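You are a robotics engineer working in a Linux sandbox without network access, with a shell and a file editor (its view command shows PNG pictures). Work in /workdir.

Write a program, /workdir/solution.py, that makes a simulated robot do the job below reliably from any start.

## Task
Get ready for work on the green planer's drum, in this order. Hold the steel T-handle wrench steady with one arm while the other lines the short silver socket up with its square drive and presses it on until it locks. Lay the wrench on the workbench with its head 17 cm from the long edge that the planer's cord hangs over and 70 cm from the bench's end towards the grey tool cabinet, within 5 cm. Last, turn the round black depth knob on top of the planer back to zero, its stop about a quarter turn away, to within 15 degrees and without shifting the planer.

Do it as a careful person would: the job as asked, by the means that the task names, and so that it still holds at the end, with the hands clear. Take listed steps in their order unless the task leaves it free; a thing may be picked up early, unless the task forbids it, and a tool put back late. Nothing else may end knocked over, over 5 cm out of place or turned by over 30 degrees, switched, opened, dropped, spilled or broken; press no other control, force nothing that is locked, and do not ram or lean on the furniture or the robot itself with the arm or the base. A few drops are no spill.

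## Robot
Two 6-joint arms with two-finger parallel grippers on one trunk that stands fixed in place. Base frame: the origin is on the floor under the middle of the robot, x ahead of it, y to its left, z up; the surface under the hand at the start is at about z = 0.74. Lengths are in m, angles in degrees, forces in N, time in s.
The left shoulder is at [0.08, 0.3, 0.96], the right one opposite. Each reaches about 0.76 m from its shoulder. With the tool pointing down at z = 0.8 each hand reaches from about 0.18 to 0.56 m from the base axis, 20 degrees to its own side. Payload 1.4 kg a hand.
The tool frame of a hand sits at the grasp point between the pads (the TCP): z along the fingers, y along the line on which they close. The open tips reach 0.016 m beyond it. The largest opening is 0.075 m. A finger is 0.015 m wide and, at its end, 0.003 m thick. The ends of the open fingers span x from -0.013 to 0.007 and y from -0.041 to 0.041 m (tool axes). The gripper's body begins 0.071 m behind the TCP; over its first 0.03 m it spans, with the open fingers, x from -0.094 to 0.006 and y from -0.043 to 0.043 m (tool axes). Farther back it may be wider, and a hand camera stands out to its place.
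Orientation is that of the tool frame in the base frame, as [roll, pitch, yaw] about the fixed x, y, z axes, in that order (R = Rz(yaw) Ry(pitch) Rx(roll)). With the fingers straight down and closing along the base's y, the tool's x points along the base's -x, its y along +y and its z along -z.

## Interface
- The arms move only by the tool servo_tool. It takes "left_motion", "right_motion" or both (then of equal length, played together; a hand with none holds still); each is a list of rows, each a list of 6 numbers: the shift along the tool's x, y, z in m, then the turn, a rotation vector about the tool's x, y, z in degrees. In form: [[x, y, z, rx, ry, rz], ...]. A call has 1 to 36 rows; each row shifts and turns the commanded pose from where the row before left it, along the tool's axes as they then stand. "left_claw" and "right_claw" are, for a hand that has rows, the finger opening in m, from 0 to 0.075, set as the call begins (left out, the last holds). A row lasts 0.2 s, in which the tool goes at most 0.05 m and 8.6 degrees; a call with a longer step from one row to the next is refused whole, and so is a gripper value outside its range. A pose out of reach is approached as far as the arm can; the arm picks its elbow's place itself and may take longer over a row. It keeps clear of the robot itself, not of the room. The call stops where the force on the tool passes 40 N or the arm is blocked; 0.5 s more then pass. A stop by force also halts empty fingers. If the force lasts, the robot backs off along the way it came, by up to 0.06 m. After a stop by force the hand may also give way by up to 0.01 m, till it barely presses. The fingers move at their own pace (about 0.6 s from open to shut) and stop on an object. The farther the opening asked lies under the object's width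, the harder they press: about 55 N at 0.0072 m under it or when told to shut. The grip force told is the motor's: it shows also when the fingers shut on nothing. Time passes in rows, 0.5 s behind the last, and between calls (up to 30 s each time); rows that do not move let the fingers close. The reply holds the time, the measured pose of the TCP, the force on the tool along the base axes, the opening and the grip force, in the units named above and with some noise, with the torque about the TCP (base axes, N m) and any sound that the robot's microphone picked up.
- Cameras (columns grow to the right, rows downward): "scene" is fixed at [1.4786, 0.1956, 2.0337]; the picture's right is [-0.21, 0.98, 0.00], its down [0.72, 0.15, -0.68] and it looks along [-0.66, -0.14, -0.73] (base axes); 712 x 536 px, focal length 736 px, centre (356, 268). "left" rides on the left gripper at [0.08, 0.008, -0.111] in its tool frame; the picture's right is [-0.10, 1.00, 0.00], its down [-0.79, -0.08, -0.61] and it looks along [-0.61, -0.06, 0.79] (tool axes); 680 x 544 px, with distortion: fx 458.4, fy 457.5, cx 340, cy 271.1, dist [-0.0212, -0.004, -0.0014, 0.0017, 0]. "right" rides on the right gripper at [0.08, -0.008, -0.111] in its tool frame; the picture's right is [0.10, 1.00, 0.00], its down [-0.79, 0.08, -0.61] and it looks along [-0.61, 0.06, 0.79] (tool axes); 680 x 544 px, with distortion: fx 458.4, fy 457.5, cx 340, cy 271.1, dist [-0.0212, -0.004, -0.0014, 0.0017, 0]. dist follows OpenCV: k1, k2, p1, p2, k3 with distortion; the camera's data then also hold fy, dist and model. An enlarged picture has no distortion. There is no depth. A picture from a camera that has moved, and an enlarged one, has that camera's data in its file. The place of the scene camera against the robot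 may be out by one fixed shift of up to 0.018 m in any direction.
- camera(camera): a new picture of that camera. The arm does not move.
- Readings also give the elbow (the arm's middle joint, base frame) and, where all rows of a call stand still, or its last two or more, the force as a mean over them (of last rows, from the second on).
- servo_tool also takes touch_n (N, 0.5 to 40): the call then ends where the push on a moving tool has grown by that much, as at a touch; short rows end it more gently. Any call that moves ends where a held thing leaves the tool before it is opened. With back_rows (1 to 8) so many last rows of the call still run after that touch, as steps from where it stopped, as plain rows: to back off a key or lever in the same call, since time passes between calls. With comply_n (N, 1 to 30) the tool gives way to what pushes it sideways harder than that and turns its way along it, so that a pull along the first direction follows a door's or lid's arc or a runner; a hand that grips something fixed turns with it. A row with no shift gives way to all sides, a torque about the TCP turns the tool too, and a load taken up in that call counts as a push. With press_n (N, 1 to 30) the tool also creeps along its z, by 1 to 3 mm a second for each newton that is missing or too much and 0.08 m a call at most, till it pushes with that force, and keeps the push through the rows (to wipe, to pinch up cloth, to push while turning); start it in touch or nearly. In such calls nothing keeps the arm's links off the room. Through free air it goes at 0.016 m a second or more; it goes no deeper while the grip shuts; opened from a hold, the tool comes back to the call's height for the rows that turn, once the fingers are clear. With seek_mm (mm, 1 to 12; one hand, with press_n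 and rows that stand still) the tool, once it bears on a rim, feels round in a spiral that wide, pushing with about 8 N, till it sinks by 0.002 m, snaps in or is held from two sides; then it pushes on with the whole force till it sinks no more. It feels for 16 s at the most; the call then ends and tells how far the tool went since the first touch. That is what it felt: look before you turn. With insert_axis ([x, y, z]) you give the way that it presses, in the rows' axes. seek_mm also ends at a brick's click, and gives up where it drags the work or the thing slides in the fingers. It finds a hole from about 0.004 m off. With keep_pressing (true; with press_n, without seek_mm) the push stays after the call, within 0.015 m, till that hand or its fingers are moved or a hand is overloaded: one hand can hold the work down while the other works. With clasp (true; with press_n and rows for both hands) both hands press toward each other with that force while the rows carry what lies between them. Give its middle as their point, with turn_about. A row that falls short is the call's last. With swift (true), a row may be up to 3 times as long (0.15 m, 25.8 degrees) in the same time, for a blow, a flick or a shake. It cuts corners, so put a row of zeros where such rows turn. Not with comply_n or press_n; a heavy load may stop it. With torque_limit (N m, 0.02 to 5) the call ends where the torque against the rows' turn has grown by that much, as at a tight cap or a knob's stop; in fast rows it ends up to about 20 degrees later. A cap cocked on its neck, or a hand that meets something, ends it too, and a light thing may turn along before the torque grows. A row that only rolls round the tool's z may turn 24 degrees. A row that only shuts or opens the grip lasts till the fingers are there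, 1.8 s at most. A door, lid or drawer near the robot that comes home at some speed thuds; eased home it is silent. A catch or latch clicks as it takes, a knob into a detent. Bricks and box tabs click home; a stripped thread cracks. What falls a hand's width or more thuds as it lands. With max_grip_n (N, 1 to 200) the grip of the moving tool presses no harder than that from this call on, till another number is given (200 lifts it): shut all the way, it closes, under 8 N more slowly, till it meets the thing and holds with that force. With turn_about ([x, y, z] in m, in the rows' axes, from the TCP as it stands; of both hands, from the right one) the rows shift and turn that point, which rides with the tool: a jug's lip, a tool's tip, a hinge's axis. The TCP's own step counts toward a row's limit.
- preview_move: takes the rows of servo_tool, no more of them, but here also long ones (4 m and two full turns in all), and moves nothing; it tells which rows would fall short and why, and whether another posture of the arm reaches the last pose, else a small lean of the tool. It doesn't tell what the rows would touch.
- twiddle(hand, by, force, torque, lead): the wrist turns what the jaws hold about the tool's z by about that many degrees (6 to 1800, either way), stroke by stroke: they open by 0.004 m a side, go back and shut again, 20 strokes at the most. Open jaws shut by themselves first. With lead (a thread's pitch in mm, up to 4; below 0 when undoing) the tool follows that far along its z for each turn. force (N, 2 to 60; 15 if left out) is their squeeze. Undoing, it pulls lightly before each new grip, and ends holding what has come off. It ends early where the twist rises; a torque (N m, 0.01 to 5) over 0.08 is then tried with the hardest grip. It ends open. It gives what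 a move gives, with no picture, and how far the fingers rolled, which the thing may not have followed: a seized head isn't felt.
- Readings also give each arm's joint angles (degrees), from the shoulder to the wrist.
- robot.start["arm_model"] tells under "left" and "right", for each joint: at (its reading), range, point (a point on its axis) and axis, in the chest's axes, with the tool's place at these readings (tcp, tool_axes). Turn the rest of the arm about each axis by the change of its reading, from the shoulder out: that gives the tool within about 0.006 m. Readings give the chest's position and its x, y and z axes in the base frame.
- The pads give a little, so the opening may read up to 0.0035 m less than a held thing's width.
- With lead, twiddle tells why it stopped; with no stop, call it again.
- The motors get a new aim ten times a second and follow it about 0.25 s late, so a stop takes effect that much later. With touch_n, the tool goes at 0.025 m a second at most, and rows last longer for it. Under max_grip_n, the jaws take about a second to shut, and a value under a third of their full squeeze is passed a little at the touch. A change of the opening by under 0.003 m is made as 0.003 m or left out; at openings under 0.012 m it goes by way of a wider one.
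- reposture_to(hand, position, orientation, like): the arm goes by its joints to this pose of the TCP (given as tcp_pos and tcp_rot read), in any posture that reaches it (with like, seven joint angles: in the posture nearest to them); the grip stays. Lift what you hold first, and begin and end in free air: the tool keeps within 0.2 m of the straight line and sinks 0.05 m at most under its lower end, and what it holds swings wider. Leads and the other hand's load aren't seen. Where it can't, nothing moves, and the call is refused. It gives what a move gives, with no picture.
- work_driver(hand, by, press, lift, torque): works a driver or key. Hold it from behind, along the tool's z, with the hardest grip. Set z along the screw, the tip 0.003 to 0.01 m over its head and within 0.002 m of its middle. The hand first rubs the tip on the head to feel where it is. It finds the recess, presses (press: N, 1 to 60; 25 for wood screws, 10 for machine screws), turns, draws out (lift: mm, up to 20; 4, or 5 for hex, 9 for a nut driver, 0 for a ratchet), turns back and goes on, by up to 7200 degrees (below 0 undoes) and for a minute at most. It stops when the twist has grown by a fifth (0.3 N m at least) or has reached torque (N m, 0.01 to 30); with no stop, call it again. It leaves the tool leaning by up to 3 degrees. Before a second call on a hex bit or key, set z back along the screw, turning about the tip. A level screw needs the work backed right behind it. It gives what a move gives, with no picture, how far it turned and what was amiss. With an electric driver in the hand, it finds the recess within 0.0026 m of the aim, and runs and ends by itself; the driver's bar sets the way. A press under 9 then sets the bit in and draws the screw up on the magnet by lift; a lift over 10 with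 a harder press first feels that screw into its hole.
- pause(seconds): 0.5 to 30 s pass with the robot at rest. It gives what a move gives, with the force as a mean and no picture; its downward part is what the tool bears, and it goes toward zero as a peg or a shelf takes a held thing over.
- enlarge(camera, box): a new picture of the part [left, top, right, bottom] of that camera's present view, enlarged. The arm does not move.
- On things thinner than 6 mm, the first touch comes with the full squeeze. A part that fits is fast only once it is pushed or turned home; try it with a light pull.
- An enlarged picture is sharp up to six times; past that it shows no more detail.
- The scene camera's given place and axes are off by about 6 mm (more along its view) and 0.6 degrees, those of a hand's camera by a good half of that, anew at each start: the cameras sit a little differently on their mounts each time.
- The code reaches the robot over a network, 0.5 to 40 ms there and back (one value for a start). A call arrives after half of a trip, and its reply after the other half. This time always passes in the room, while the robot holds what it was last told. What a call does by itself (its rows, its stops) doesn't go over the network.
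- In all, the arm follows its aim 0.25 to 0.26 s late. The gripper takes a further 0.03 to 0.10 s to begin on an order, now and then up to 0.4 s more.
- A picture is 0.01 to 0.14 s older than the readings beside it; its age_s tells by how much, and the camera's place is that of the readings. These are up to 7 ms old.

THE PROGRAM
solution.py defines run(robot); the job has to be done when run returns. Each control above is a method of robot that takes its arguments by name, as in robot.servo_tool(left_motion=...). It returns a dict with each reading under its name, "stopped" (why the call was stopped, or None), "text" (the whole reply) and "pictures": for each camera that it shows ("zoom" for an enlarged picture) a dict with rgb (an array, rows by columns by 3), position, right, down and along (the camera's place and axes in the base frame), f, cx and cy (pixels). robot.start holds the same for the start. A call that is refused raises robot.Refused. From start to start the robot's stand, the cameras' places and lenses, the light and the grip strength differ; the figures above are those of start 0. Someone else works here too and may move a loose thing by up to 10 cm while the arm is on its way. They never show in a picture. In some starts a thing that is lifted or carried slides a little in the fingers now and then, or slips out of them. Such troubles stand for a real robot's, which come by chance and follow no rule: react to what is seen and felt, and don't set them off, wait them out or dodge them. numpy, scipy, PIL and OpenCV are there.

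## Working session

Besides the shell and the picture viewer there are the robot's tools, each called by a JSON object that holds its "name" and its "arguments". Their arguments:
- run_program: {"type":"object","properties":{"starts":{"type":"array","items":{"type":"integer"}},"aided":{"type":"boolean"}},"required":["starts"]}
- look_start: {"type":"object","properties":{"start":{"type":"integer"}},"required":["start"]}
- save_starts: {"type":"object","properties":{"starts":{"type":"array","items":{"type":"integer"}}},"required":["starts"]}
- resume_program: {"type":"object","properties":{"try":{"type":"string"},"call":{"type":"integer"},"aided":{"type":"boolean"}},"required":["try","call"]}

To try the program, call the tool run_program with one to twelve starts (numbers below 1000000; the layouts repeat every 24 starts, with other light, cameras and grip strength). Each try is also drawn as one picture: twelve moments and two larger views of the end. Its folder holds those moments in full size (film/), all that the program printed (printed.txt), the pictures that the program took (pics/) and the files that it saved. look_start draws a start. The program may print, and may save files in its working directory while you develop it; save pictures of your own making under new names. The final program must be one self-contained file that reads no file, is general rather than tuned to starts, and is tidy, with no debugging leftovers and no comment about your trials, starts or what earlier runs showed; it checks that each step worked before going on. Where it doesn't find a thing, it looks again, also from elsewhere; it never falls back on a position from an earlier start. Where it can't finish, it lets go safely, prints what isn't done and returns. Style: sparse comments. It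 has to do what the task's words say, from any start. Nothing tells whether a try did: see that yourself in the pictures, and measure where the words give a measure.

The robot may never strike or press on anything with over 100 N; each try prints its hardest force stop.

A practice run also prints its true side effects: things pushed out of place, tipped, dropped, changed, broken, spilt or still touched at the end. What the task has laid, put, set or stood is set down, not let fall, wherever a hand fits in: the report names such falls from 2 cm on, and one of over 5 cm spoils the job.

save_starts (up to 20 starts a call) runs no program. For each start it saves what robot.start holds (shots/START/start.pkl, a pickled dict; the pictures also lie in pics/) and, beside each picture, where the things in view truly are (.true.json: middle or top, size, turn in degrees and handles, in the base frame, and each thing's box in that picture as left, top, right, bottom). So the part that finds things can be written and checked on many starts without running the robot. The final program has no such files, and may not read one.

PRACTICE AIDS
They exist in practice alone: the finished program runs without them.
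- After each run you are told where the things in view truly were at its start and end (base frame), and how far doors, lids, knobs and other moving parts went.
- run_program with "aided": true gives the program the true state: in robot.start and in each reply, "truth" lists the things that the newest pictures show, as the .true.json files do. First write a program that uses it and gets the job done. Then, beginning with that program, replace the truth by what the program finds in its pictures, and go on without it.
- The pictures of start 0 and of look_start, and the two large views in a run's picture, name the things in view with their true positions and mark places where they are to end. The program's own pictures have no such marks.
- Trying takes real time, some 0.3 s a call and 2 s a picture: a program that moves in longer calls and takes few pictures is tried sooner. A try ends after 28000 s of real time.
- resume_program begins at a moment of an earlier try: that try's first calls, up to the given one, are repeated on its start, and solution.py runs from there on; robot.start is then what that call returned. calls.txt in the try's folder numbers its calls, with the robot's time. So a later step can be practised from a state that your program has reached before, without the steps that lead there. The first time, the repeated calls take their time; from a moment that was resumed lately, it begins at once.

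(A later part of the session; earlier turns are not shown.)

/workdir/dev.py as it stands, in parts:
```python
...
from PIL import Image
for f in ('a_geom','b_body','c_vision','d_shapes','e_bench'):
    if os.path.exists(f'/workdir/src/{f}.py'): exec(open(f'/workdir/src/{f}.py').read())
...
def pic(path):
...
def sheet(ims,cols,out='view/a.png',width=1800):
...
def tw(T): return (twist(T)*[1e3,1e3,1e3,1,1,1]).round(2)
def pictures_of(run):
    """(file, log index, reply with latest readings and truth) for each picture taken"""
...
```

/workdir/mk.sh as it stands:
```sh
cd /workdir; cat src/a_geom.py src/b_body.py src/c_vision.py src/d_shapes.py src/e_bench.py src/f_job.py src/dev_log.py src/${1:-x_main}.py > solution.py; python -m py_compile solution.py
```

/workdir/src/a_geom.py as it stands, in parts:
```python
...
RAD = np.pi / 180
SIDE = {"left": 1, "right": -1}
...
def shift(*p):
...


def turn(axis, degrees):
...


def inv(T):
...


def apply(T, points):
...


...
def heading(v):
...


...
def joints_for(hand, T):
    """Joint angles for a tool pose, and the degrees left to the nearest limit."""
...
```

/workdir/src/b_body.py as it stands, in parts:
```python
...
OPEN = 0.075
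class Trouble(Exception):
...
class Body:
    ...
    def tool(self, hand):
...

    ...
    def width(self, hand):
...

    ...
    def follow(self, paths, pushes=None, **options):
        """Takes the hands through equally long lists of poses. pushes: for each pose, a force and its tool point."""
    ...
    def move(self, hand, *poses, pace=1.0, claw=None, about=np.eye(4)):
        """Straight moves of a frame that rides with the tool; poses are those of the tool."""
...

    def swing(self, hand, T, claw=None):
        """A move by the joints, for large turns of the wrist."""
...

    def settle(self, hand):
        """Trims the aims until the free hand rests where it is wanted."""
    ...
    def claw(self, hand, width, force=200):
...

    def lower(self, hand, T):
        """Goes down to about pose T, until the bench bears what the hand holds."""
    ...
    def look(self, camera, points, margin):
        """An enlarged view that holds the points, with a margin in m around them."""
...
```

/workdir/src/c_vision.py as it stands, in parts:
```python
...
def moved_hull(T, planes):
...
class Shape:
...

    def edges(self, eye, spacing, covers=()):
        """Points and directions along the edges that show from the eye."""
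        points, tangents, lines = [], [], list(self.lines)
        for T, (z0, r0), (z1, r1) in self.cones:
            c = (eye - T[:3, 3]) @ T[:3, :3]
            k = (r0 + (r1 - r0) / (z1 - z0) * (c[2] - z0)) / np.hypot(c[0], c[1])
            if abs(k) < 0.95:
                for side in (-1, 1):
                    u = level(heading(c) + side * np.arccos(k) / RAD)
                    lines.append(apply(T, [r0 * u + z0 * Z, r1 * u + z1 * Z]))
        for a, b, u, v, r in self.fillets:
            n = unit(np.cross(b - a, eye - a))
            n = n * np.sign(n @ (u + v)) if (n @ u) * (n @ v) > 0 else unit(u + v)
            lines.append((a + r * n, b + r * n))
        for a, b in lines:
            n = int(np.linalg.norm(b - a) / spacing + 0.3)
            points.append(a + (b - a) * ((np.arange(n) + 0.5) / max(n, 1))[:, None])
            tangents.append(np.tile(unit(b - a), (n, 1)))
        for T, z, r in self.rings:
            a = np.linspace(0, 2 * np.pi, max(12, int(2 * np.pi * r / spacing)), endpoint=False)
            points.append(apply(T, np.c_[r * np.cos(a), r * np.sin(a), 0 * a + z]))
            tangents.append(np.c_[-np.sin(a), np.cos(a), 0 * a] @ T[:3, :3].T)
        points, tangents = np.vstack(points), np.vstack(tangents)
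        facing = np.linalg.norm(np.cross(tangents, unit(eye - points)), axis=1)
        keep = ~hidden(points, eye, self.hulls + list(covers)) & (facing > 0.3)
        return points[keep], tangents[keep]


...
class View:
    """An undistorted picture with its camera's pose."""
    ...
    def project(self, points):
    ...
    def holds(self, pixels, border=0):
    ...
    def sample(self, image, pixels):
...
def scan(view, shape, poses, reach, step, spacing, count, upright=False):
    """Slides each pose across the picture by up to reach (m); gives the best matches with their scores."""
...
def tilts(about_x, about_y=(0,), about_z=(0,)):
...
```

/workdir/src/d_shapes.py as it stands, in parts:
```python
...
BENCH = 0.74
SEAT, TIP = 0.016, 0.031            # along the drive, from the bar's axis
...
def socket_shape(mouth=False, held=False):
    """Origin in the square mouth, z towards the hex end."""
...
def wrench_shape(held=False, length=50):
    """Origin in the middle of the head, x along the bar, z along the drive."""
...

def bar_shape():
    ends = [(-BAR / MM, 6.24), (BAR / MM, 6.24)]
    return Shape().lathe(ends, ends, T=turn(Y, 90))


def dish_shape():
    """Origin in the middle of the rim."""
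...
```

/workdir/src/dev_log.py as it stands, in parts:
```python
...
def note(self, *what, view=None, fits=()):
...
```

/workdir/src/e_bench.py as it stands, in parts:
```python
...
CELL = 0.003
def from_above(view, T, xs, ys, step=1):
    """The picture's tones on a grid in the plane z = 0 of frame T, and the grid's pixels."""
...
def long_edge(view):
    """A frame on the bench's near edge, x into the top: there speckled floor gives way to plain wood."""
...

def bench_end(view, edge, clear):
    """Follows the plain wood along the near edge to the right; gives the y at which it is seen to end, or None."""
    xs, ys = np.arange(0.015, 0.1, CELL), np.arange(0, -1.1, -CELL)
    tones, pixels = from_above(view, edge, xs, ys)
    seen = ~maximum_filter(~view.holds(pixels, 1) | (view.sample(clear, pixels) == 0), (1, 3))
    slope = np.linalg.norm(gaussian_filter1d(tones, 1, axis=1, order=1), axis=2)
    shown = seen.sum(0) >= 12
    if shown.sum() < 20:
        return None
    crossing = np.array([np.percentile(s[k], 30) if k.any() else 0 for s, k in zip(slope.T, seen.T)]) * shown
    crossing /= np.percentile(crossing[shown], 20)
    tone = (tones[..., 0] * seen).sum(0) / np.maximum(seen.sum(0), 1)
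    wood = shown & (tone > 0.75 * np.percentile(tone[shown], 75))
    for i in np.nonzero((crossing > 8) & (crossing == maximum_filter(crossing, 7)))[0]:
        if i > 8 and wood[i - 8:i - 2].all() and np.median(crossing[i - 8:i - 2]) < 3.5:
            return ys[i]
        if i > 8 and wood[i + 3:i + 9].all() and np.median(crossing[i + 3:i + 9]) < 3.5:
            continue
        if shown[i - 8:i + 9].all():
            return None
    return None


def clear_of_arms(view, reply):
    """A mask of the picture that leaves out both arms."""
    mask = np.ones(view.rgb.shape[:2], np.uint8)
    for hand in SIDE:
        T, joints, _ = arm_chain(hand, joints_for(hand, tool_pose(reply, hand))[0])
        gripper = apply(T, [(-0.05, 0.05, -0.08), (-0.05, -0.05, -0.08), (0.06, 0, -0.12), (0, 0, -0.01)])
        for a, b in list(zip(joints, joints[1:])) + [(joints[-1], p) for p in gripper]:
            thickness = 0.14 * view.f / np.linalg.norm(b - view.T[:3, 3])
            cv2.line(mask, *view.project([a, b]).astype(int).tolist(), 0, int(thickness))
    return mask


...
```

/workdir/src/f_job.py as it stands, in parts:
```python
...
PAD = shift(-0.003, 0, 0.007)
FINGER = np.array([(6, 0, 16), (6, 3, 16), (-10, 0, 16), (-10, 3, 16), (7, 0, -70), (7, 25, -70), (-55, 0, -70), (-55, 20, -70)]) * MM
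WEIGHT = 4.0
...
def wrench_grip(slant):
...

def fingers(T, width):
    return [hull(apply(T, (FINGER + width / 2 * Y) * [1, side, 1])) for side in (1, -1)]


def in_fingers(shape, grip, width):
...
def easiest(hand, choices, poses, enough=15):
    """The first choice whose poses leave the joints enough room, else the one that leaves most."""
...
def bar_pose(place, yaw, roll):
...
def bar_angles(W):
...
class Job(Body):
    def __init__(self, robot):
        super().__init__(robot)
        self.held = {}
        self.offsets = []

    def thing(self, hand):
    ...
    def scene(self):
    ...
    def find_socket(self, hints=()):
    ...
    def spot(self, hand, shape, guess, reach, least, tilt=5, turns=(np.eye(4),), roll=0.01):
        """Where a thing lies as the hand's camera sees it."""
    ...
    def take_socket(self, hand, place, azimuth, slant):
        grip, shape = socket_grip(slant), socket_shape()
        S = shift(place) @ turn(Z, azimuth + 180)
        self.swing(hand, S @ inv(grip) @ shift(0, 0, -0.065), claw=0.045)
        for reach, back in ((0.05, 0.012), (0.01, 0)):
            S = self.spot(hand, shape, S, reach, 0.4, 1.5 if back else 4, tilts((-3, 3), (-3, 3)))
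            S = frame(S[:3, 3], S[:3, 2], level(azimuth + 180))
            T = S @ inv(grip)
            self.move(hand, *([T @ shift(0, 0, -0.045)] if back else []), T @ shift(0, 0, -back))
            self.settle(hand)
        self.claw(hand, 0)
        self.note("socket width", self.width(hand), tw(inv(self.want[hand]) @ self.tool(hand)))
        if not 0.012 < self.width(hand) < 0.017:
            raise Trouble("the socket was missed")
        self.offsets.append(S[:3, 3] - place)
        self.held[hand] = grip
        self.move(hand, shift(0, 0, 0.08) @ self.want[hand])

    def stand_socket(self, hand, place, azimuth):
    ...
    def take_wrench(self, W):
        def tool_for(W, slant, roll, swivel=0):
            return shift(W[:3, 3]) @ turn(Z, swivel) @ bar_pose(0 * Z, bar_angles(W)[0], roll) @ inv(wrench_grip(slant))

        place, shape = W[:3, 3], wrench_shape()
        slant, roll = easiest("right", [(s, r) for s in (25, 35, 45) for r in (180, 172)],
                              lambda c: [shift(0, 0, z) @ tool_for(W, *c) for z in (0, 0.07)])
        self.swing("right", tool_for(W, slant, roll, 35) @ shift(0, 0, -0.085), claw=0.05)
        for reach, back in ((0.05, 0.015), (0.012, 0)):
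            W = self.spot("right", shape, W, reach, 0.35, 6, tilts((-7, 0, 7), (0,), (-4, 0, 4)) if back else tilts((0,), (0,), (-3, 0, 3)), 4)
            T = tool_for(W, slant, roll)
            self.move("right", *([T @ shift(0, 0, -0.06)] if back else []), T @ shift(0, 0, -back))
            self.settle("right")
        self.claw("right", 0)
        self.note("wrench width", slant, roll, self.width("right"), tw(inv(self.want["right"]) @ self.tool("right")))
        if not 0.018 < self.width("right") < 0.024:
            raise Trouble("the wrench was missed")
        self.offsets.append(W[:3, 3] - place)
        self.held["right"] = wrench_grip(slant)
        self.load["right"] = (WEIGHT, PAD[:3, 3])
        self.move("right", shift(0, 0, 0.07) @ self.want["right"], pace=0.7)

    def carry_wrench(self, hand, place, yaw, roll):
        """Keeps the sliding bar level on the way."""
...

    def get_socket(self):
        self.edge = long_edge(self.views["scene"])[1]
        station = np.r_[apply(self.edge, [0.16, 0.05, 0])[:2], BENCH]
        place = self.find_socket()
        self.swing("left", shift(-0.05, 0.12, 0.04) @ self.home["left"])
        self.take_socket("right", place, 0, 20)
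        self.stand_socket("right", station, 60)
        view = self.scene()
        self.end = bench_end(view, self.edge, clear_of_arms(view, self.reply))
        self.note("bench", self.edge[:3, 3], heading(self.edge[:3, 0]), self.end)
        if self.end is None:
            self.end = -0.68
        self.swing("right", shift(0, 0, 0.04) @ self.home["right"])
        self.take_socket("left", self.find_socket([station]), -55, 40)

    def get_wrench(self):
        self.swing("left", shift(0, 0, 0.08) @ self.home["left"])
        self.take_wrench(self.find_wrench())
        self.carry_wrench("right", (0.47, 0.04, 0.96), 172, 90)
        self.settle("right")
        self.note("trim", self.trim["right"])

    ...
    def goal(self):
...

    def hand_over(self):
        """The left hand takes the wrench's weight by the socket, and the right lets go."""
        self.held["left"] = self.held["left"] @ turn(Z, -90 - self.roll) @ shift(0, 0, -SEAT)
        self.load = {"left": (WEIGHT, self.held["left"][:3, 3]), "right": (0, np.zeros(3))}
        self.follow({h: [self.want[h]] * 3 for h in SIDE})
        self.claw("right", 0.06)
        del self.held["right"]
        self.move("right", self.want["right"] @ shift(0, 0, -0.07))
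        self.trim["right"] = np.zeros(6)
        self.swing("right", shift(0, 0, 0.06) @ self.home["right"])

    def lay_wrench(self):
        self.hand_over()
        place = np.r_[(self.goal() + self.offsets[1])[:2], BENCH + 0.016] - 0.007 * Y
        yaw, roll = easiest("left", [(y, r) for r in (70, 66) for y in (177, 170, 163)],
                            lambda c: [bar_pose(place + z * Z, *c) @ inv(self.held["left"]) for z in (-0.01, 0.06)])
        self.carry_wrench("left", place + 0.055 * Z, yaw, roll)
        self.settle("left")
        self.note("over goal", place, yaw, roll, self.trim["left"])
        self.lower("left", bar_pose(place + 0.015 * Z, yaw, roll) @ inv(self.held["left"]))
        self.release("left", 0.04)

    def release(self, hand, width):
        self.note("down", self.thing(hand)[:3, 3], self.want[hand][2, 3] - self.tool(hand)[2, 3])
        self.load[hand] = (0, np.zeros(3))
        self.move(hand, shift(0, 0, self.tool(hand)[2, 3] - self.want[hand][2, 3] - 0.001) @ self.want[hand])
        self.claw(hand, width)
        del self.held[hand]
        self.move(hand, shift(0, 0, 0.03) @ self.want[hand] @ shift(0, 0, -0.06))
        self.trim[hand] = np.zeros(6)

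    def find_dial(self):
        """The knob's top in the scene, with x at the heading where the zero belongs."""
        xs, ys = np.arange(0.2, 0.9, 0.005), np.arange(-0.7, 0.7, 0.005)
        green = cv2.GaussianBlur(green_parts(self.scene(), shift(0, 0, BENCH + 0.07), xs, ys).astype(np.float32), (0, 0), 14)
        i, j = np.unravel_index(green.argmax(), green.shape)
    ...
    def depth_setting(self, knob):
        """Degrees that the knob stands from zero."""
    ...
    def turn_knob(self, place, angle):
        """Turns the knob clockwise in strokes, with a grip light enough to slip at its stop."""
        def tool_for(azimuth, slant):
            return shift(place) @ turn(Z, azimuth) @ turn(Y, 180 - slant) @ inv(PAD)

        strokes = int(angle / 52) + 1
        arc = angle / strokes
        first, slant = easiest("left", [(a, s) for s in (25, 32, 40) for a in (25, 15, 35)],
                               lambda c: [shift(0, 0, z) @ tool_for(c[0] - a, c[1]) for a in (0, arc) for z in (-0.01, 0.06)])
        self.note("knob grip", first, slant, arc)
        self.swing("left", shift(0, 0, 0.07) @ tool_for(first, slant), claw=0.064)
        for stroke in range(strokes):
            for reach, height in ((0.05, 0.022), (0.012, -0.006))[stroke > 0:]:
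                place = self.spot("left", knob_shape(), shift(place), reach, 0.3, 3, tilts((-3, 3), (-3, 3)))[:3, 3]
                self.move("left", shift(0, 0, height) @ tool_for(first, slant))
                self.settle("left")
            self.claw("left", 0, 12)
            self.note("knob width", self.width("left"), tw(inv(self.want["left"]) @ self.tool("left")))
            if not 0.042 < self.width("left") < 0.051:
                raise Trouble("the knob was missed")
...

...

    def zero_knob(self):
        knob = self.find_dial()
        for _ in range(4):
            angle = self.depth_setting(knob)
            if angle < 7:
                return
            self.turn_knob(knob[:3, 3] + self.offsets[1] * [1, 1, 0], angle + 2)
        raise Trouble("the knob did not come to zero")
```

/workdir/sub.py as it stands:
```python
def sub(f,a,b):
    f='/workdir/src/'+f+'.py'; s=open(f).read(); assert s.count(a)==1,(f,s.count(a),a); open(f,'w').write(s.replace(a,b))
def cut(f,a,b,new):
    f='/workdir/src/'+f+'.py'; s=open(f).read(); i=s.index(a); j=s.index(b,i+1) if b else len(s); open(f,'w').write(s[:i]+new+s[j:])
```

View /workdir/view/a.png

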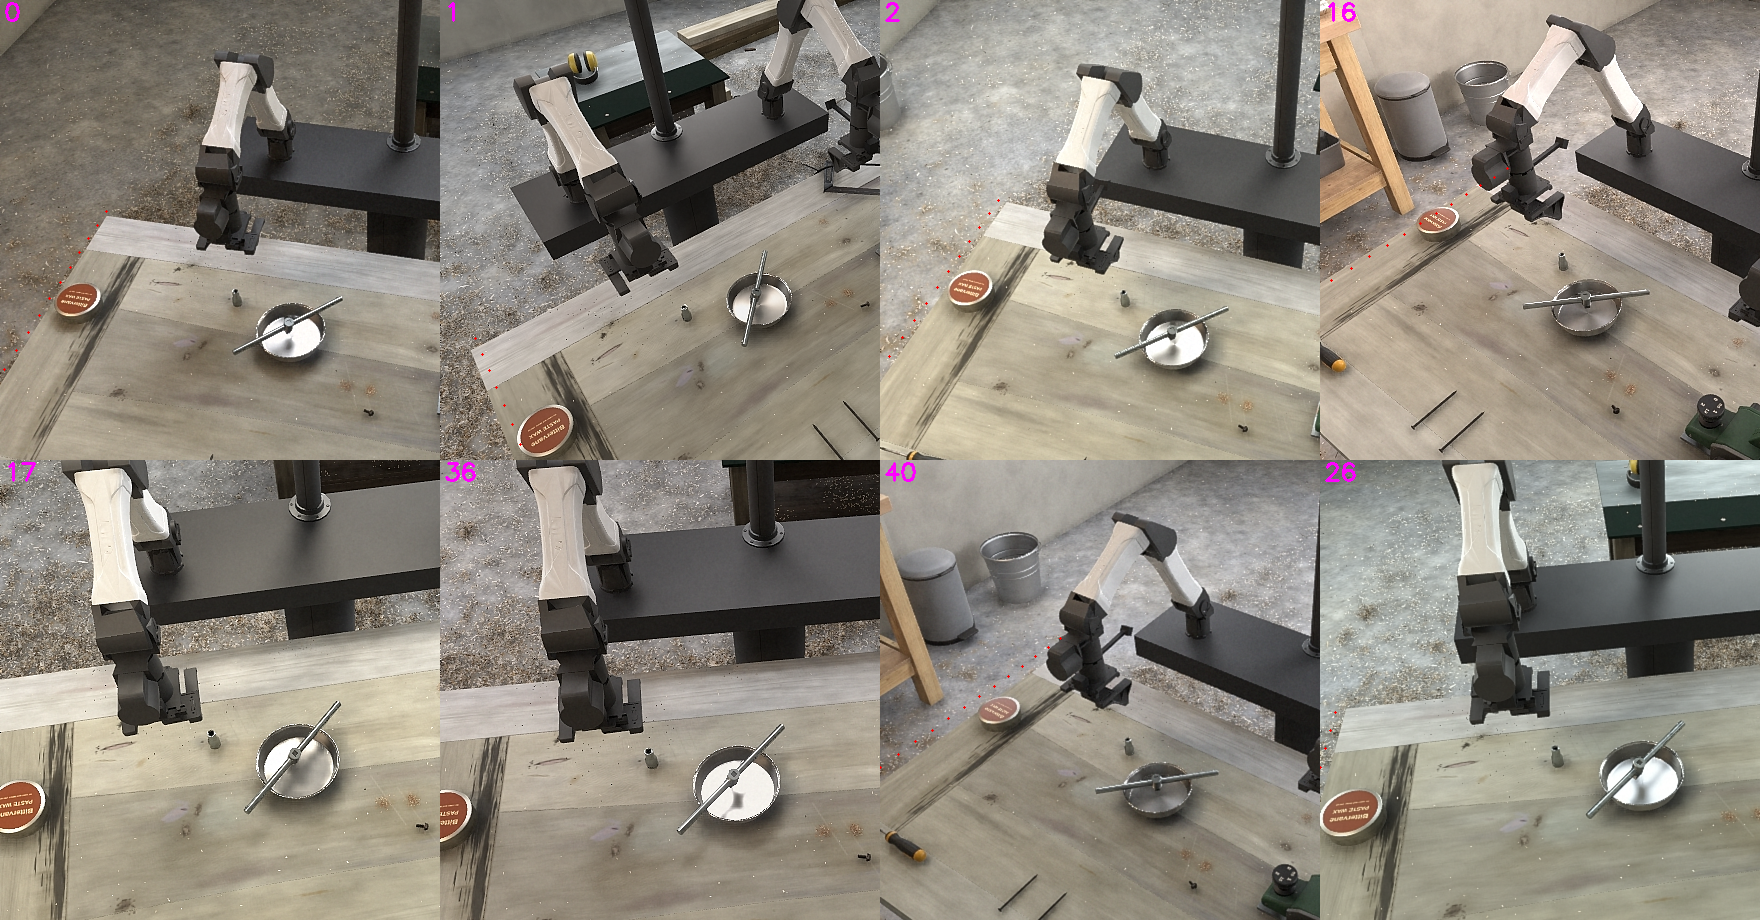

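```bash
cd /workdir; export OMP_NUM_THREADS=1; cat > s9.py <<'E'
exec(open('dev.py').read())
from scipy.ndimage import minimum_filter
def truth(n): return {t['name']:t for t in json.load(open(f'shots/{n}/pics/000_scene.true.json'))['things']}
def bench_grid(z, pitch):
    return [np.array([x, y, z]) for x in np.arange(0.2 + pitch / 2, 0.8, pitch) for y in np.arange(-0.65 + pitch / 2, 0.65, pitch)]
def shown_grid(view, z, pitch):
    grid = np.array(bench_grid(z, pitch))
    return grid[view.holds(view.project(grid), -pitch / 2 * view.f / np.linalg.norm(grid[0] - view.T[:3, 3]))]
if __name__=='__main__':
    items=[]
    for n in range(72):
        p=pic(f'shots/{n}/pics/000_scene.png'); v=View(p); T=truth(n); st=pickle.load(open(f'shots/{n}/start.pkl','rb'))
        d=np.array(T['steel parts dish']['centre']); x0,y0=d[0]-.3,d[1]-.57
        c=scan(v,dish_shape(),[shift(q) for q in shown_grid(v,.782,.15)],0.085,1,4,3,True); off=(c[0][1][:2,3]-d[:2])
        E=long_edge(v)[1]; st={k:x for k,x in st.items() if k!='pictures'}
        items.append((str(n),p,st,E,off,np.array([x0,y0])))
    for n in (16,17,36,40):
        for k,(f,i,c,st,tr) in enumerate(pictures_of(f'025_start{n}')):
            items.append((f'{n}{c[0]}{k}',pic(f),st,items[n][3],items[n][4] if c=='scene' else np.array([items[n][4][0],0]),items[n][5]))
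    pickle.dump(items,open('/tmp/ends.pkl','wb'))
E
python s9.py; cat > s10.py <<'E'
exec(open('dev.py').read())
items=pickle.load(open('/tmp/ends.pkl','rb'))
for k,(n,p,st,E,off,c) in enumerate(items):
    v=View(p); y=bench_end(v,E,clear_of_arms(v,st) if 'r' not in n else np.ones(v.rgb.shape[:2],np.uint8))
    print(n,'none' if y is None else ((apply(E,[.17,y+.7,0])[:2]-off-c-[.17,.7])*1e3).round(),end=' | ' if k%8!=7 else '\n')
print(np.array([i[4] for i in items[:72]]).std(0), np.abs([i[4] for i in items[:72]]).max(0))
E
python s10.py
```

```text
0 [1. 2.] | 1 [ 8. -1.] | 2 [ 2. -3.] | 3 [ 4. -9.] | 4 [-3. -8.] | 5 none | 6 none | 7 none
8 none | 9 none | 10 [ 1. -6.] | 11 [-8.  3.] | 12 none | 13 [2. 1.] | 14 none | 15 none
16 [   2. -177.] | 17 none | 18 [-2. -9.] | 19 [2. 6.] | 20 none | 21 [5. 2.] | 22 [  2. -10.] | 23 [-3. -7.]
24 [ 6. 17.] | 25 [ -5. -13.] | 26 [-6. -1.] | 27 none | 28 [-4.  2.] | 29 [ 2. -0.] | 30 [-1. -2.] | 31 [ -2. -18.]
32 [-5. -3.] | 33 [4. 8.] | 34 [ 1. -9.] | 35 [5. 4.] | 36 none | 37 none | 38 none | 39 [ 0. -3.]
40 [   5. -220.] | 41 none | 42 [-1.  1.] | 43 [ 2. -3.] | 44 [-12. -20.] | 45 [-10. -10.] | 46 none | 47 none
48 [ 8. 19.] | 49 [-6. -2.] | 50 [ -8. -14.] | 51 none | 52 [ -5. -20.] | 53 [ -9. -16.] | 54 [ 4. -2.] | 55 [ 2. -9.]
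56 [2. 2.] | 57 [ 3. -4.] | 58 [ -1. -12.] | 59 [-3. -2.] | 60 [ 2. -4.] | 61 [ 1. -4.] | 62 none | 63 none
64 [-7. -8.] | 65 none | 66 [ -0. -10.] | 67 none | 68 [4. 0.] | 69 [ -0. -15.] | 70 [8. 2.] | 71 [1. 2.]
16s0 [ 4. -6.] | 16r1 none | 16r2 none | 16r3 [  4. -20.] | 17s0 none | 17r1 none | 17r2 none | 17r3 [ 4. -5.]
36s0 none | 36r1 none | 36r2 none | 36r3 [  2. -14.] | 40s0 [ 1. 14.] | 40r1 none | 40r2 none | 40r3 none
[0.01 0.01] [0.04 0.04]
```

```bash
cd /workdir; export OMP_NUM_THREADS=1; cat > s11.py <<'E'
exec(open('dev.py').read())
items=pickle.load(open('/tmp/ends.pkl','rb'))
ims=[]
for k,(n,p,st,E,off,c) in enumerate(items):
    if n not in sys.argv[1:]: continue
    v=View(p); m=clear_of_arms(v,st) if 'r' not in n else np.ones(v.rgb.shape[:2],np.uint8)
    xs, ys = np.arange(-0.05, 0.2, .002), np.arange(0, -1.1, -.002)
    px=from_above(v,E,xs,ys)[1]; im=v.sample(v.rgb,px)*(v.holds(px)*(0.6+0.4*v.sample(m,px)))[...,None]
    im=im.astype(np.uint8).copy(); im[[32,75],::4]=(255,0,0); cv2.putText(im,n,(4,18),0,.6,(255,0,255),2); ims.append(im)
sheet(ims,3)
E
python s11.py 16 40 16s0 40s0 5 6 7 8 9 12 14 15 20 27 44 40r3 40r2 17r3 17r2 16r3 36r3
```

```text
(no output)
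```

View /workdir/view/a.png

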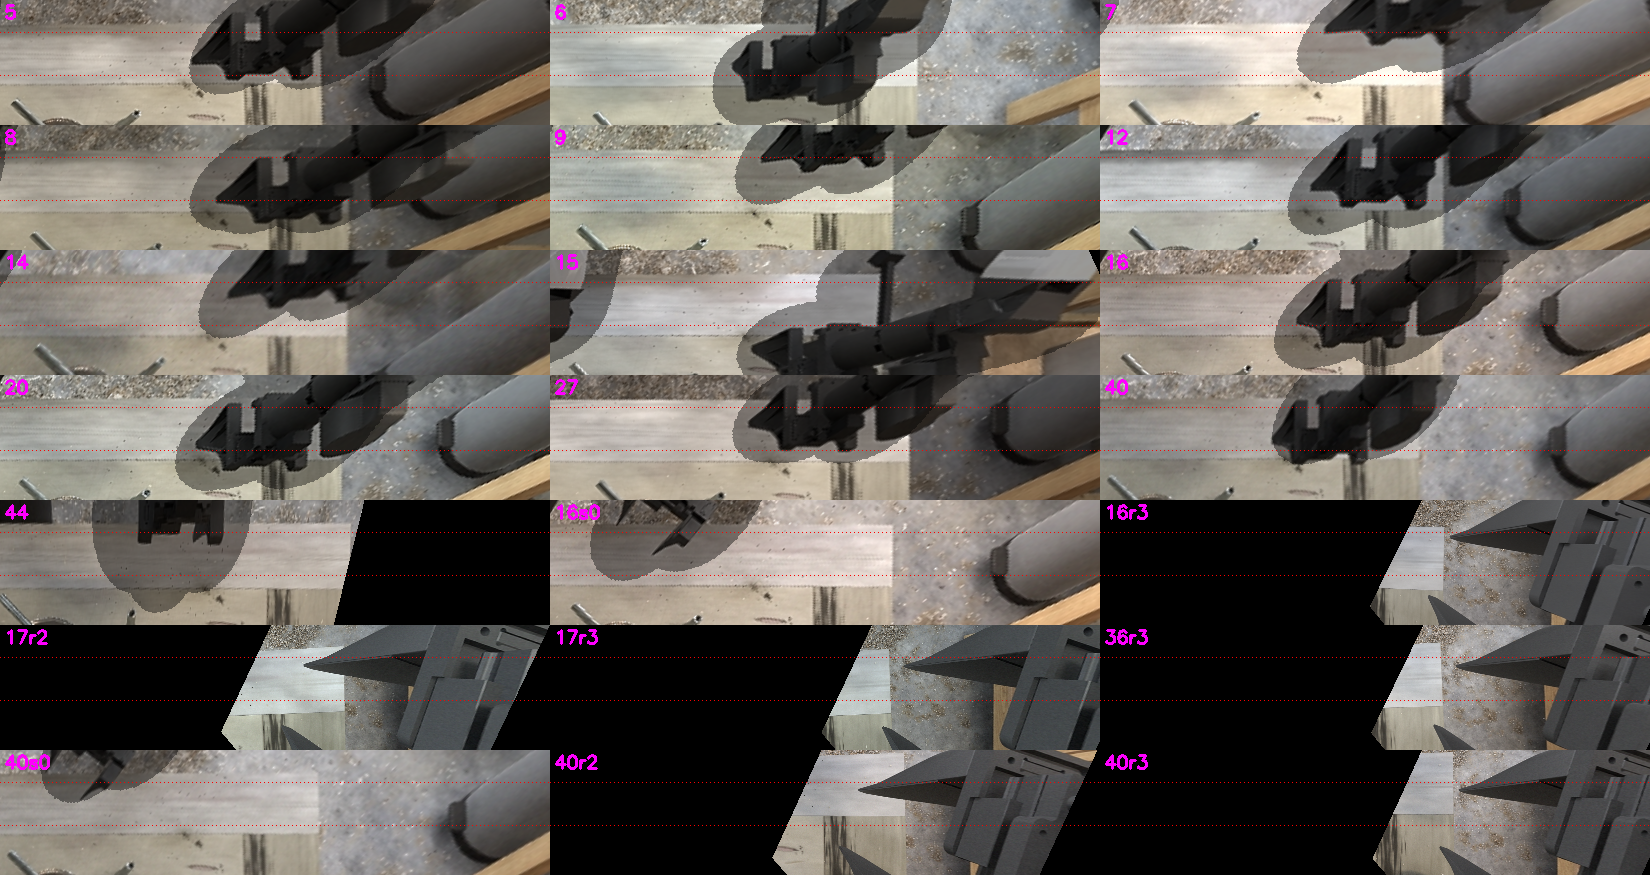

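```bash
cd /workdir; export OMP_NUM_THREADS=1; cat > s12.py <<'E'
exec(open('dev.py').read())
items=pickle.load(open('/tmp/ends.pkl','rb'))
def feats(view, edge, clear, start):
    xs, ys = np.arange(0.015, 0.1, CELL), np.arange(start, -1.1, -CELL)
    tones, pixels = from_above(view, edge, xs, ys)
    seen = ~maximum_filter(~view.holds(pixels, 1) | (view.sample(clear, pixels) == 0), (1, 3))
    n = np.r_[seen.sum(0) >= 12, False].argmin()
    if n<12: return None
    slope = np.where(seen, np.linalg.norm(gaussian_filter1d(tones, 1, axis=1, order=1), axis=2), np.nan)[:, :n]
    return ys[:n], np.nanpercentile(slope,30,axis=0), np.nanpercentile(slope,70,axis=0)
for k,(n,p,st,E,off,c) in enumerate(items):
    v=View(p); hand='r' in n
    if hand and n[-1]=='1': continue
    f=feats(v,E,clear_of_arms(v,st) if not hand else np.ones(v.rgb.shape[:2],np.uint8), -0.48 if not hand else {'2':-.55,'3':-.63}[n[-1]])
    if f is None: continue
    ys,lo,hi=f; ye=apply(inv(E),np.r_[c+off+[.05,0],.74])[1]
    if ys[-1]>ye-.01: continue
    i=np.argmin(abs(ys-ye)); j=i-8+lo[i-8:i+8].argmax(); a,b=np.median(lo[:12]),np.median(hi[:12])
    print(n,'pk %.0f'%(lo[j]/a),'pre %.1f'%(lo[:j-3].max()/a),'wood %.1f'%(uniform_filter1d(hi[:j-3],6).max()/b),'floor %.1f'%(np.median(hi[j+3:j+12])/b if len(hi)>j+4 else -1),end=' | ' if k%4!=3 else '\n')
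E
python s12.py
```

```text
1 pk 66 pre 1.9 wood 1.3 floor 9.0 | 4 pk 41 pre 2.1 wood 1.2 floor 2.2 | 11 pk 78 pre 1.5 wood 1.3 floor 4.4
21 pk 74 pre 3.0 wood 1.7 floor 8.8 | 22 pk 19 pre 2.1 wood 1.3 floor 1.8 | 24 pk 73 pre 1.5 wood 1.2 floor 3.0 | 25 pk 53 pre 1.8 wood 1.3 floor 2.6 | 26 pk 33 pre 2.1 wood 1.3 floor 6.4 | 30 pk 70 pre 1.9 wood 1.3 floor 7.2 | 32 pk 192 pre 1.4 wood 1.4 floor 15.2 | 33 pk 66 pre 2.3 wood 1.3 floor 2.0 | 39 pk 69 pre 1.7 wood 1.1 floor 6.1
44 pk 21 pre 1.6 wood 1.5 floor -1.0 | 48 pk 39 pre 1.9 wood 1.1 floor 2.1 | 50 pk 56 pre 3.0 wood 1.4 floor -1.0 | 55 pk 69 pre 1.5 wood 1.1 floor 5.0
57 pk 63 pre 4.1 wood 1.7 floor 4.8 | 59 pk 40 pre 2.9 wood 1.9 floor 3.7
68 pk 71 pre 2.8 wood 1.8 floor 8.4 | 69 pk 22 pre 2.1 wood 1.2 floor 2.1 | 70 pk 85 pre 2.5 wood 1.8 floor 7.9 | 16s0 pk 45 pre 2.1 wood 1.4 floor 3.3 | 16r2 pk 2 pre 2.1 wood 1.5 floor 3.4 | 16r3 pk 27 pre 1.3 wood 1.1 floor 6.8
17r2 pk 5 pre 2.0 wood 1.7 floor 3.6 | 17r3 pk 33 pre 1.3 wood 1.1 floor 5.6
36r2 pk 3 pre 1.4 wood 1.4 floor 4.2 | 36r3 pk 28 pre 1.7 wood 1.4 floor 6.9
40s0 pk 17 pre 1.6 wood 1.4 floor 1.9 | 40r2 pk 1 pre 1.8 wood 1.2 floor 0.8 | 40r3 pk 2 pre 1.0 wood 0.9 floor 1.2
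```

```bash
cd /workdir; export OMP_NUM_THREADS=1; cp -r src /tmp/src_bak1; cat > m1.py <<'E'
exec(open('dev.py').read()); exec(open('src/f_job.py').read())
def assembly_grip(slant, roll=0):
    return PAD @ turn(Y, slant) @ turn(X, 180) @ turn(Z, -90 - roll) @ shift(0, 0, -0.027)
W=bar_pose((0.47,0.04,0.96),172,90)
for slant in (50,55,60,65):
  for roll in (-20,-10,0):
    g=assembly_grip(slant,roll)
    out=[joints_for('left',W@inv(g))[1]]
    for yaw in (180,174,168):
        out.append(min(joints_for('left',bar_pose((x,y,z),yaw,82)@inv(g))[1] for x,y in ((.42,-.03),(.42,.02),(.37,.02)) for z in (.745,.81)))
    T=bar_pose((0,0,0.0108+.017*np.sin(8*RAD)),174,82)@inv(g)
    tips=min(apply(T,(FINGER+w/2*Y)*[1,s,1])[:,2].min() for s in (1,-1) for w in (.022,.04))
    print(slant,roll,np.round(out),'tip %.1f'%(tips*1e3))
for y in (-.62,-.75):
  for x in (.2,.25,.3):
    print(x,y,[joints_for('right',shift(x+.04,y,.88)@turn(Z,a)@turn(Y,180))[1].round() for a in (0,-15)], joints_for('right',shift(x+.04,y,.88)@turn(Y,180))[0])
E
python m1.py
```

```text
50 -20 [23.  2.  9. 17.] tip -1.5
50 -10 [23. -0.  7. 15.] tip 1.8
50 0 [20. -2.  6. 13.] tip 5.6
55 -20 [22.  1.  8. 15.] tip -1.4
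55 -10 [22. -1.  6. 14.] tip 1.9
55 0 [18. -2.  5. 12.] tip 5.7
60 -20 [20.  0.  7. 14.] tip -1.2
60 -10 [20. -2.  5. 12.] tip 2.2
60 0 [16. -3.  4. 11.] tip 6.0
65 -20 [19. -1.  6. 12.] tip -0.9
65 -10 [19. -3.  4. 11.] tip 2.5
65 0 [13. -4.  3. 10.] tip 6.3
0.2 -0.62 [np.float64(28.0), np.float64(27.0)] [-54.98  29.1   90.8   60.1   -0.   -54.98]
0.25 -0.62 [np.float64(24.0), np.float64(23.0)] [-49.41  35.9   80.05  64.04  -0.   -49.41]
0.3 -0.62 [np.float64(18.0), np.float64(17.0)] [-44.63  44.42  65.71  69.87  -0.   -44.63]
0.2 -0.75 [np.float64(3.0), np.float64(-8.0)] [-63.52  62.01  33.39  84.6   -0.   -63.52]
0.25 -0.75 [np.float64(-22.0), np.float64(-30.0)] [-58.64  72.43  13.75  93.82  -0.   -58.64]
0.3 -0.75 [np.float64(-48.0), np.float64(-56.0)] [-54.23  73.29  13.75  92.96  -0.   -54.23]
```

```bash
cd /workdir; export OMP_NUM_THREADS=1; cat > /tmp/e1.py <<'E'
exec(open('/workdir/sub.py').read())
cut('e_bench','def bench_end','def clear_of_arms','''def bench_end(view, edge, start, clear):
    """Follows the plain wood along the near edge from y = start to the right; gives the y of its end, if that shows."""
    xs, ys = np.arange(0.015, 0.1, CELL), np.arange(start, start - 0.5, -CELL)
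    tones, pixels = from_above(view, edge, xs, ys)
    seen = ~maximum_filter(~view.holds(pixels, 1) | (view.sample(clear, pixels) == 0), (1, 3))
    slope = np.linalg.norm(gaussian_filter1d(tones, 1, axis=1, order=1), axis=2)
    shown = np.r_[seen.sum(0) >= 12, False].argmin()
    crossing = [np.percentile(slope[seen[:, i], i], 30) for i in range(shown)]
    for i in range(10, shown - 1):
        if crossing[i] > max(8 * np.median(crossing[:i]), crossing[i + 1]):
            return ys[i]
    return None


''')
sub('c_vision','''    def edges(self, eye''','''    def add(self, other, T):
        self.cones += [(T @ U, a, b) for U, a, b in other.cones]
        self.rings += [(T @ U, z, r) for U, z, r in other.rings]
        self.hulls += [moved_hull(T, h) for h in other.hulls]
        return self

    def edges(self, eye''')
sub('d_shapes','''def bar_shape''','''def fitted_shape(length=50, held=False):
    return wrench_shape(length=length).add(socket_shape(), shift(0, 0, SEAT))


def bar_shape''')
sub('d_shapes','def fitted_shape(length=50, held=False)','def fitted_shape(length=50)')
sub('f_job','''def fingers(T''','''def fitted_grip(slant):
    return PAD @ turn(Y, slant) @ turn(X, 180) @ turn(Z, -90) @ shift(0, 0, -0.027)


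def fingers(T''')
sub('f_job','''        self.held = {}
        self.offsets = []
''','''        self.held, self.offsets = {}, [(None, np.zeros(3))]
        self.edge = self.end = self.cradle = None
        self.link, self.roll, self.locked = np.eye(4), 0, False

    def offset(self, hand):
        """What a hand's reckoning adds to a place that the scene camera gives."""
        common = np.median([o for _, o in self.offsets], 0)
        own = [o for h, o in self.offsets if h == hand and np.linalg.norm((o - common)[:2]) < 0.03]
        return (own[-1] if own else common) * [1, 1, 0]
''')
sub('f_job','''        S = shift(place) @ turn(Z, azimuth + 180)
''','''        S = shift(place + self.offset(hand)) @ turn(Z, azimuth + 180)
''')
sub('f_job','((0.05, 0.012), (0.01, 0))','((0.07, 0.012), (0.012, 0))')
sub('f_job','self.offsets.append(S[:3, 3] - place)','self.offsets.append((hand, S[:3, 3] - place))')
sub('f_job','self.offsets.append(W[:3, 3] - place)','self.offsets.append(("right", W[:3, 3] - place))\n        self.cradle = self.want["right"] @ wrench_grip(slant)')
sub('f_job','''        place, shape = W[:3, 3], wrench_shape()
''','''        place, shape = W[:3, 3], wrench_shape()
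        yaw, roll = bar_angles(W)
        W = bar_pose(place + self.offset("right"), yaw, np.clip(roll, 165, 195))
''')
sub('f_job','tilts((-7, 0, 7), (0,), (-4, 0, 4)) if back','tilts((-14, -7, 0, 7, 14), (0,), (-4, 0, 4)) if back')
cut('f_job','    def get_socket','    def get_wrench','''    def survey(self):
        """Finds the bench's end on the right, in the scene or else with the right hand's camera."""
        view = self.scene()
        self.end = bench_end(view, self.edge, -0.48, clear_of_arms(view, self.reply))
        edge = shift(self.offset("right")) @ self.edge
        for start, lean in ((-0.5, 0), (-0.68, -25)):
            if self.end is None:
                self.swing("right", shift(apply(edge, [0.04, -0.62, 0.14])) @ turn(X, lean) @ turn(Y, 180), claw=OPEN)
                view = self.look("right", [self.tool("right")[:3, 3]], 1)
                self.end = bench_end(view, edge, start, np.ones(view.rgb.shape[:2], np.uint8))
                self.note("hand end", self.end, view=view)
        self.note("bench", self.edge[:3, 3], heading(self.edge[:3, 0]), self.end)
        if self.end is None:
            raise Trouble("the bench's end was not found")

    def get_socket(self):
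        self.edge = long_edge(self.views["scene"])[1]
        place = self.find_socket()
        self.swing("left", shift(-0.05, 0.12, 0.04) @ self.home["left"])
        self.take_socket("right", place, 0, 20)
        station = np.r_[apply(self.edge, [0.16, 0.05, 0])[:2], BENCH] + self.offset("right")
        self.stand_socket("right", station, 60)
        if self.end is None:
            self.survey()
        self.swing("right", shift(0, 0, 0.04) @ self.home["right"])
        place = self.find_socket([station - self.offset("right")])
        self.offsets.append(("right", station - place))
        self.take_socket("left", place, -55, 40)
        self.note("offsets", np.array([o for _, o in self.offsets[1:]]).ravel())

''')
cut('f_job','    def hand_over','    def release','''    def hand_over(self):
        """The left hand takes the socket anew, close to the wrench's weight, and the right lets go."""
        grip = fitted_grip(55)
        W = self.want["left"] @ self.held["left"] @ turn(Z, -90 - self.roll) @ shift(0, 0, -SEAT)
        self.claw("left", 0.045)
        del self.held["left"]
        self.move("left", W @ inv(grip) @ shift(0, 0, -0.012), about=PAD)
        W = self.spot("left", fitted_shape(75), W, 0.012, 0.3, 3, tilts((0,), (-4, 0, 4), (-4, 0, 4)), 3)
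        self.move("left", W @ inv(grip))
        self.settle("left")
        self.claw("left", 0)
        self.note("regrip width", self.width("left"), tw(inv(self.want["left"]) @ self.tool("left")))
        if not 0.018 < self.width("left") < 0.024:
            raise Trouble("the socket was missed")
        self.held["left"] = grip
        self.load = {"left": (WEIGHT, grip[:3, 3]), "right": (0, np.zeros(3))}
        self.follow({h: [self.want[h]] * 3 for h in SIDE})
        self.claw("right", 0.06)
        del self.held["right"]
        self.move("right", self.want["right"] @ shift(0, 0, -0.07))
        self.trim["right"] = np.zeros(6)
        self.swing("right", shift(0, 0, 0.06) @ self.home["right"])

    def lay_wrench(self):
        self.hand_over()
        place = np.r_[(self.goal() + self.offset("left"))[:2], BENCH + 0.013] - 0.007 * Y
        yaw = easiest("left", range(178, 160, -3), lambda a: [bar_pose(place + z * Z, a, 82) @ inv(self.held["left"]) for z in (-0.01, 0.06)], 7)
        self.carry_wrench("left", place + 0.05 * Z, yaw, 82)
        self.settle("left")
        W = self.spot("left", in_fingers(fitted_shape(75), self.held["left"], self.width("left")), self.thing("left"), 0.012, 0, 4, tilts((-8, 0, 8)), 4)
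        self.note("over goal", place, yaw, self.trim["left"])
        self.lower("left", bar_pose(place + 0.012 * Z, yaw, 82) @ inv(self.held["left"]))
        self.release("left", 0.04)

''')
sub('f_job','knob[:3, 3] + self.offsets[1] * [1, 1, 0], angle + 2','knob[:3, 3] + self.offset("left"), angle + 2')
cut('f_job','    def zero_knob',None,'''    def zero_knob(self):
        """Turns until the dial stays behind the hand: then the knob is at its stop."""
        knob = self.find_dial()
        angle = self.depth_setting(knob)
        for _ in range(4):
            asked = max(angle, 5) + 10
            self.turn_knob(knob[:3, 3] + self.offset("left"), asked)
            before, angle = angle, self.depth_setting(knob)
            if (before - angle < asked - 5 and angle < 8) or (before - angle < 3 and angle < 25):
                return
        raise Trouble("the knob did not come to its stop")
''')
sub('f_job','self.claw("left", 0, 12)','self.claw("left", 0, 10)')
E
python /tmp/e1.py; sh mk.sh; python - <<'E'
exec(open('/workdir/dev.py').read())
items=pickle.load(open('/tmp/ends.pkl','rb'))
for k,(n,p,st,E,off,c) in enumerate(items):
    v=View(p); y=bench_end(v,E,-.48,clear_of_arms(v,st))
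    if y is not None: print(n,((apply(E,[.17,y+.7,0])[:2]-off-c-[.17,.7])*1e3).round(),end=' | ')
print(joints_for('right',shift(.29,-.62,.88)@turn(X,-25)@turn(Y,180)), (turn(X,-25)@turn(Y,180))[:3,2])
E
```

```text
1 [ 8. -1.] | 4 [-3. -8.] | 11 [-8.  3.] | 21 [5. 2.] | 22 [  2. -10.] | 24 [ 6. 17.] | 25 [ -5. -13.] | 26 [-6. -1.] | 30 [-1. -2.] | 32 [-5. -3.] | 33 [4. 8.] | 39 [ 0. -3.] | 48 [ 8. 19.] | 50 [ -8. -14.] | 55 [ 2. -9.] | 57 [ 3. -4.] | 59 [-3. -2.] | 68 [4. 0.] | 69 [ -0. -15.] | 70 [8. 2.] | 16s0 [ 4. -6.] | 40s0 [ 1. 14.] | (array([-42.32,  21.91, 106.04,  34.62,  18.21, -45.13]), np.float64(53.37830908472102)) [ 0.   -0.42 -0.91]
```

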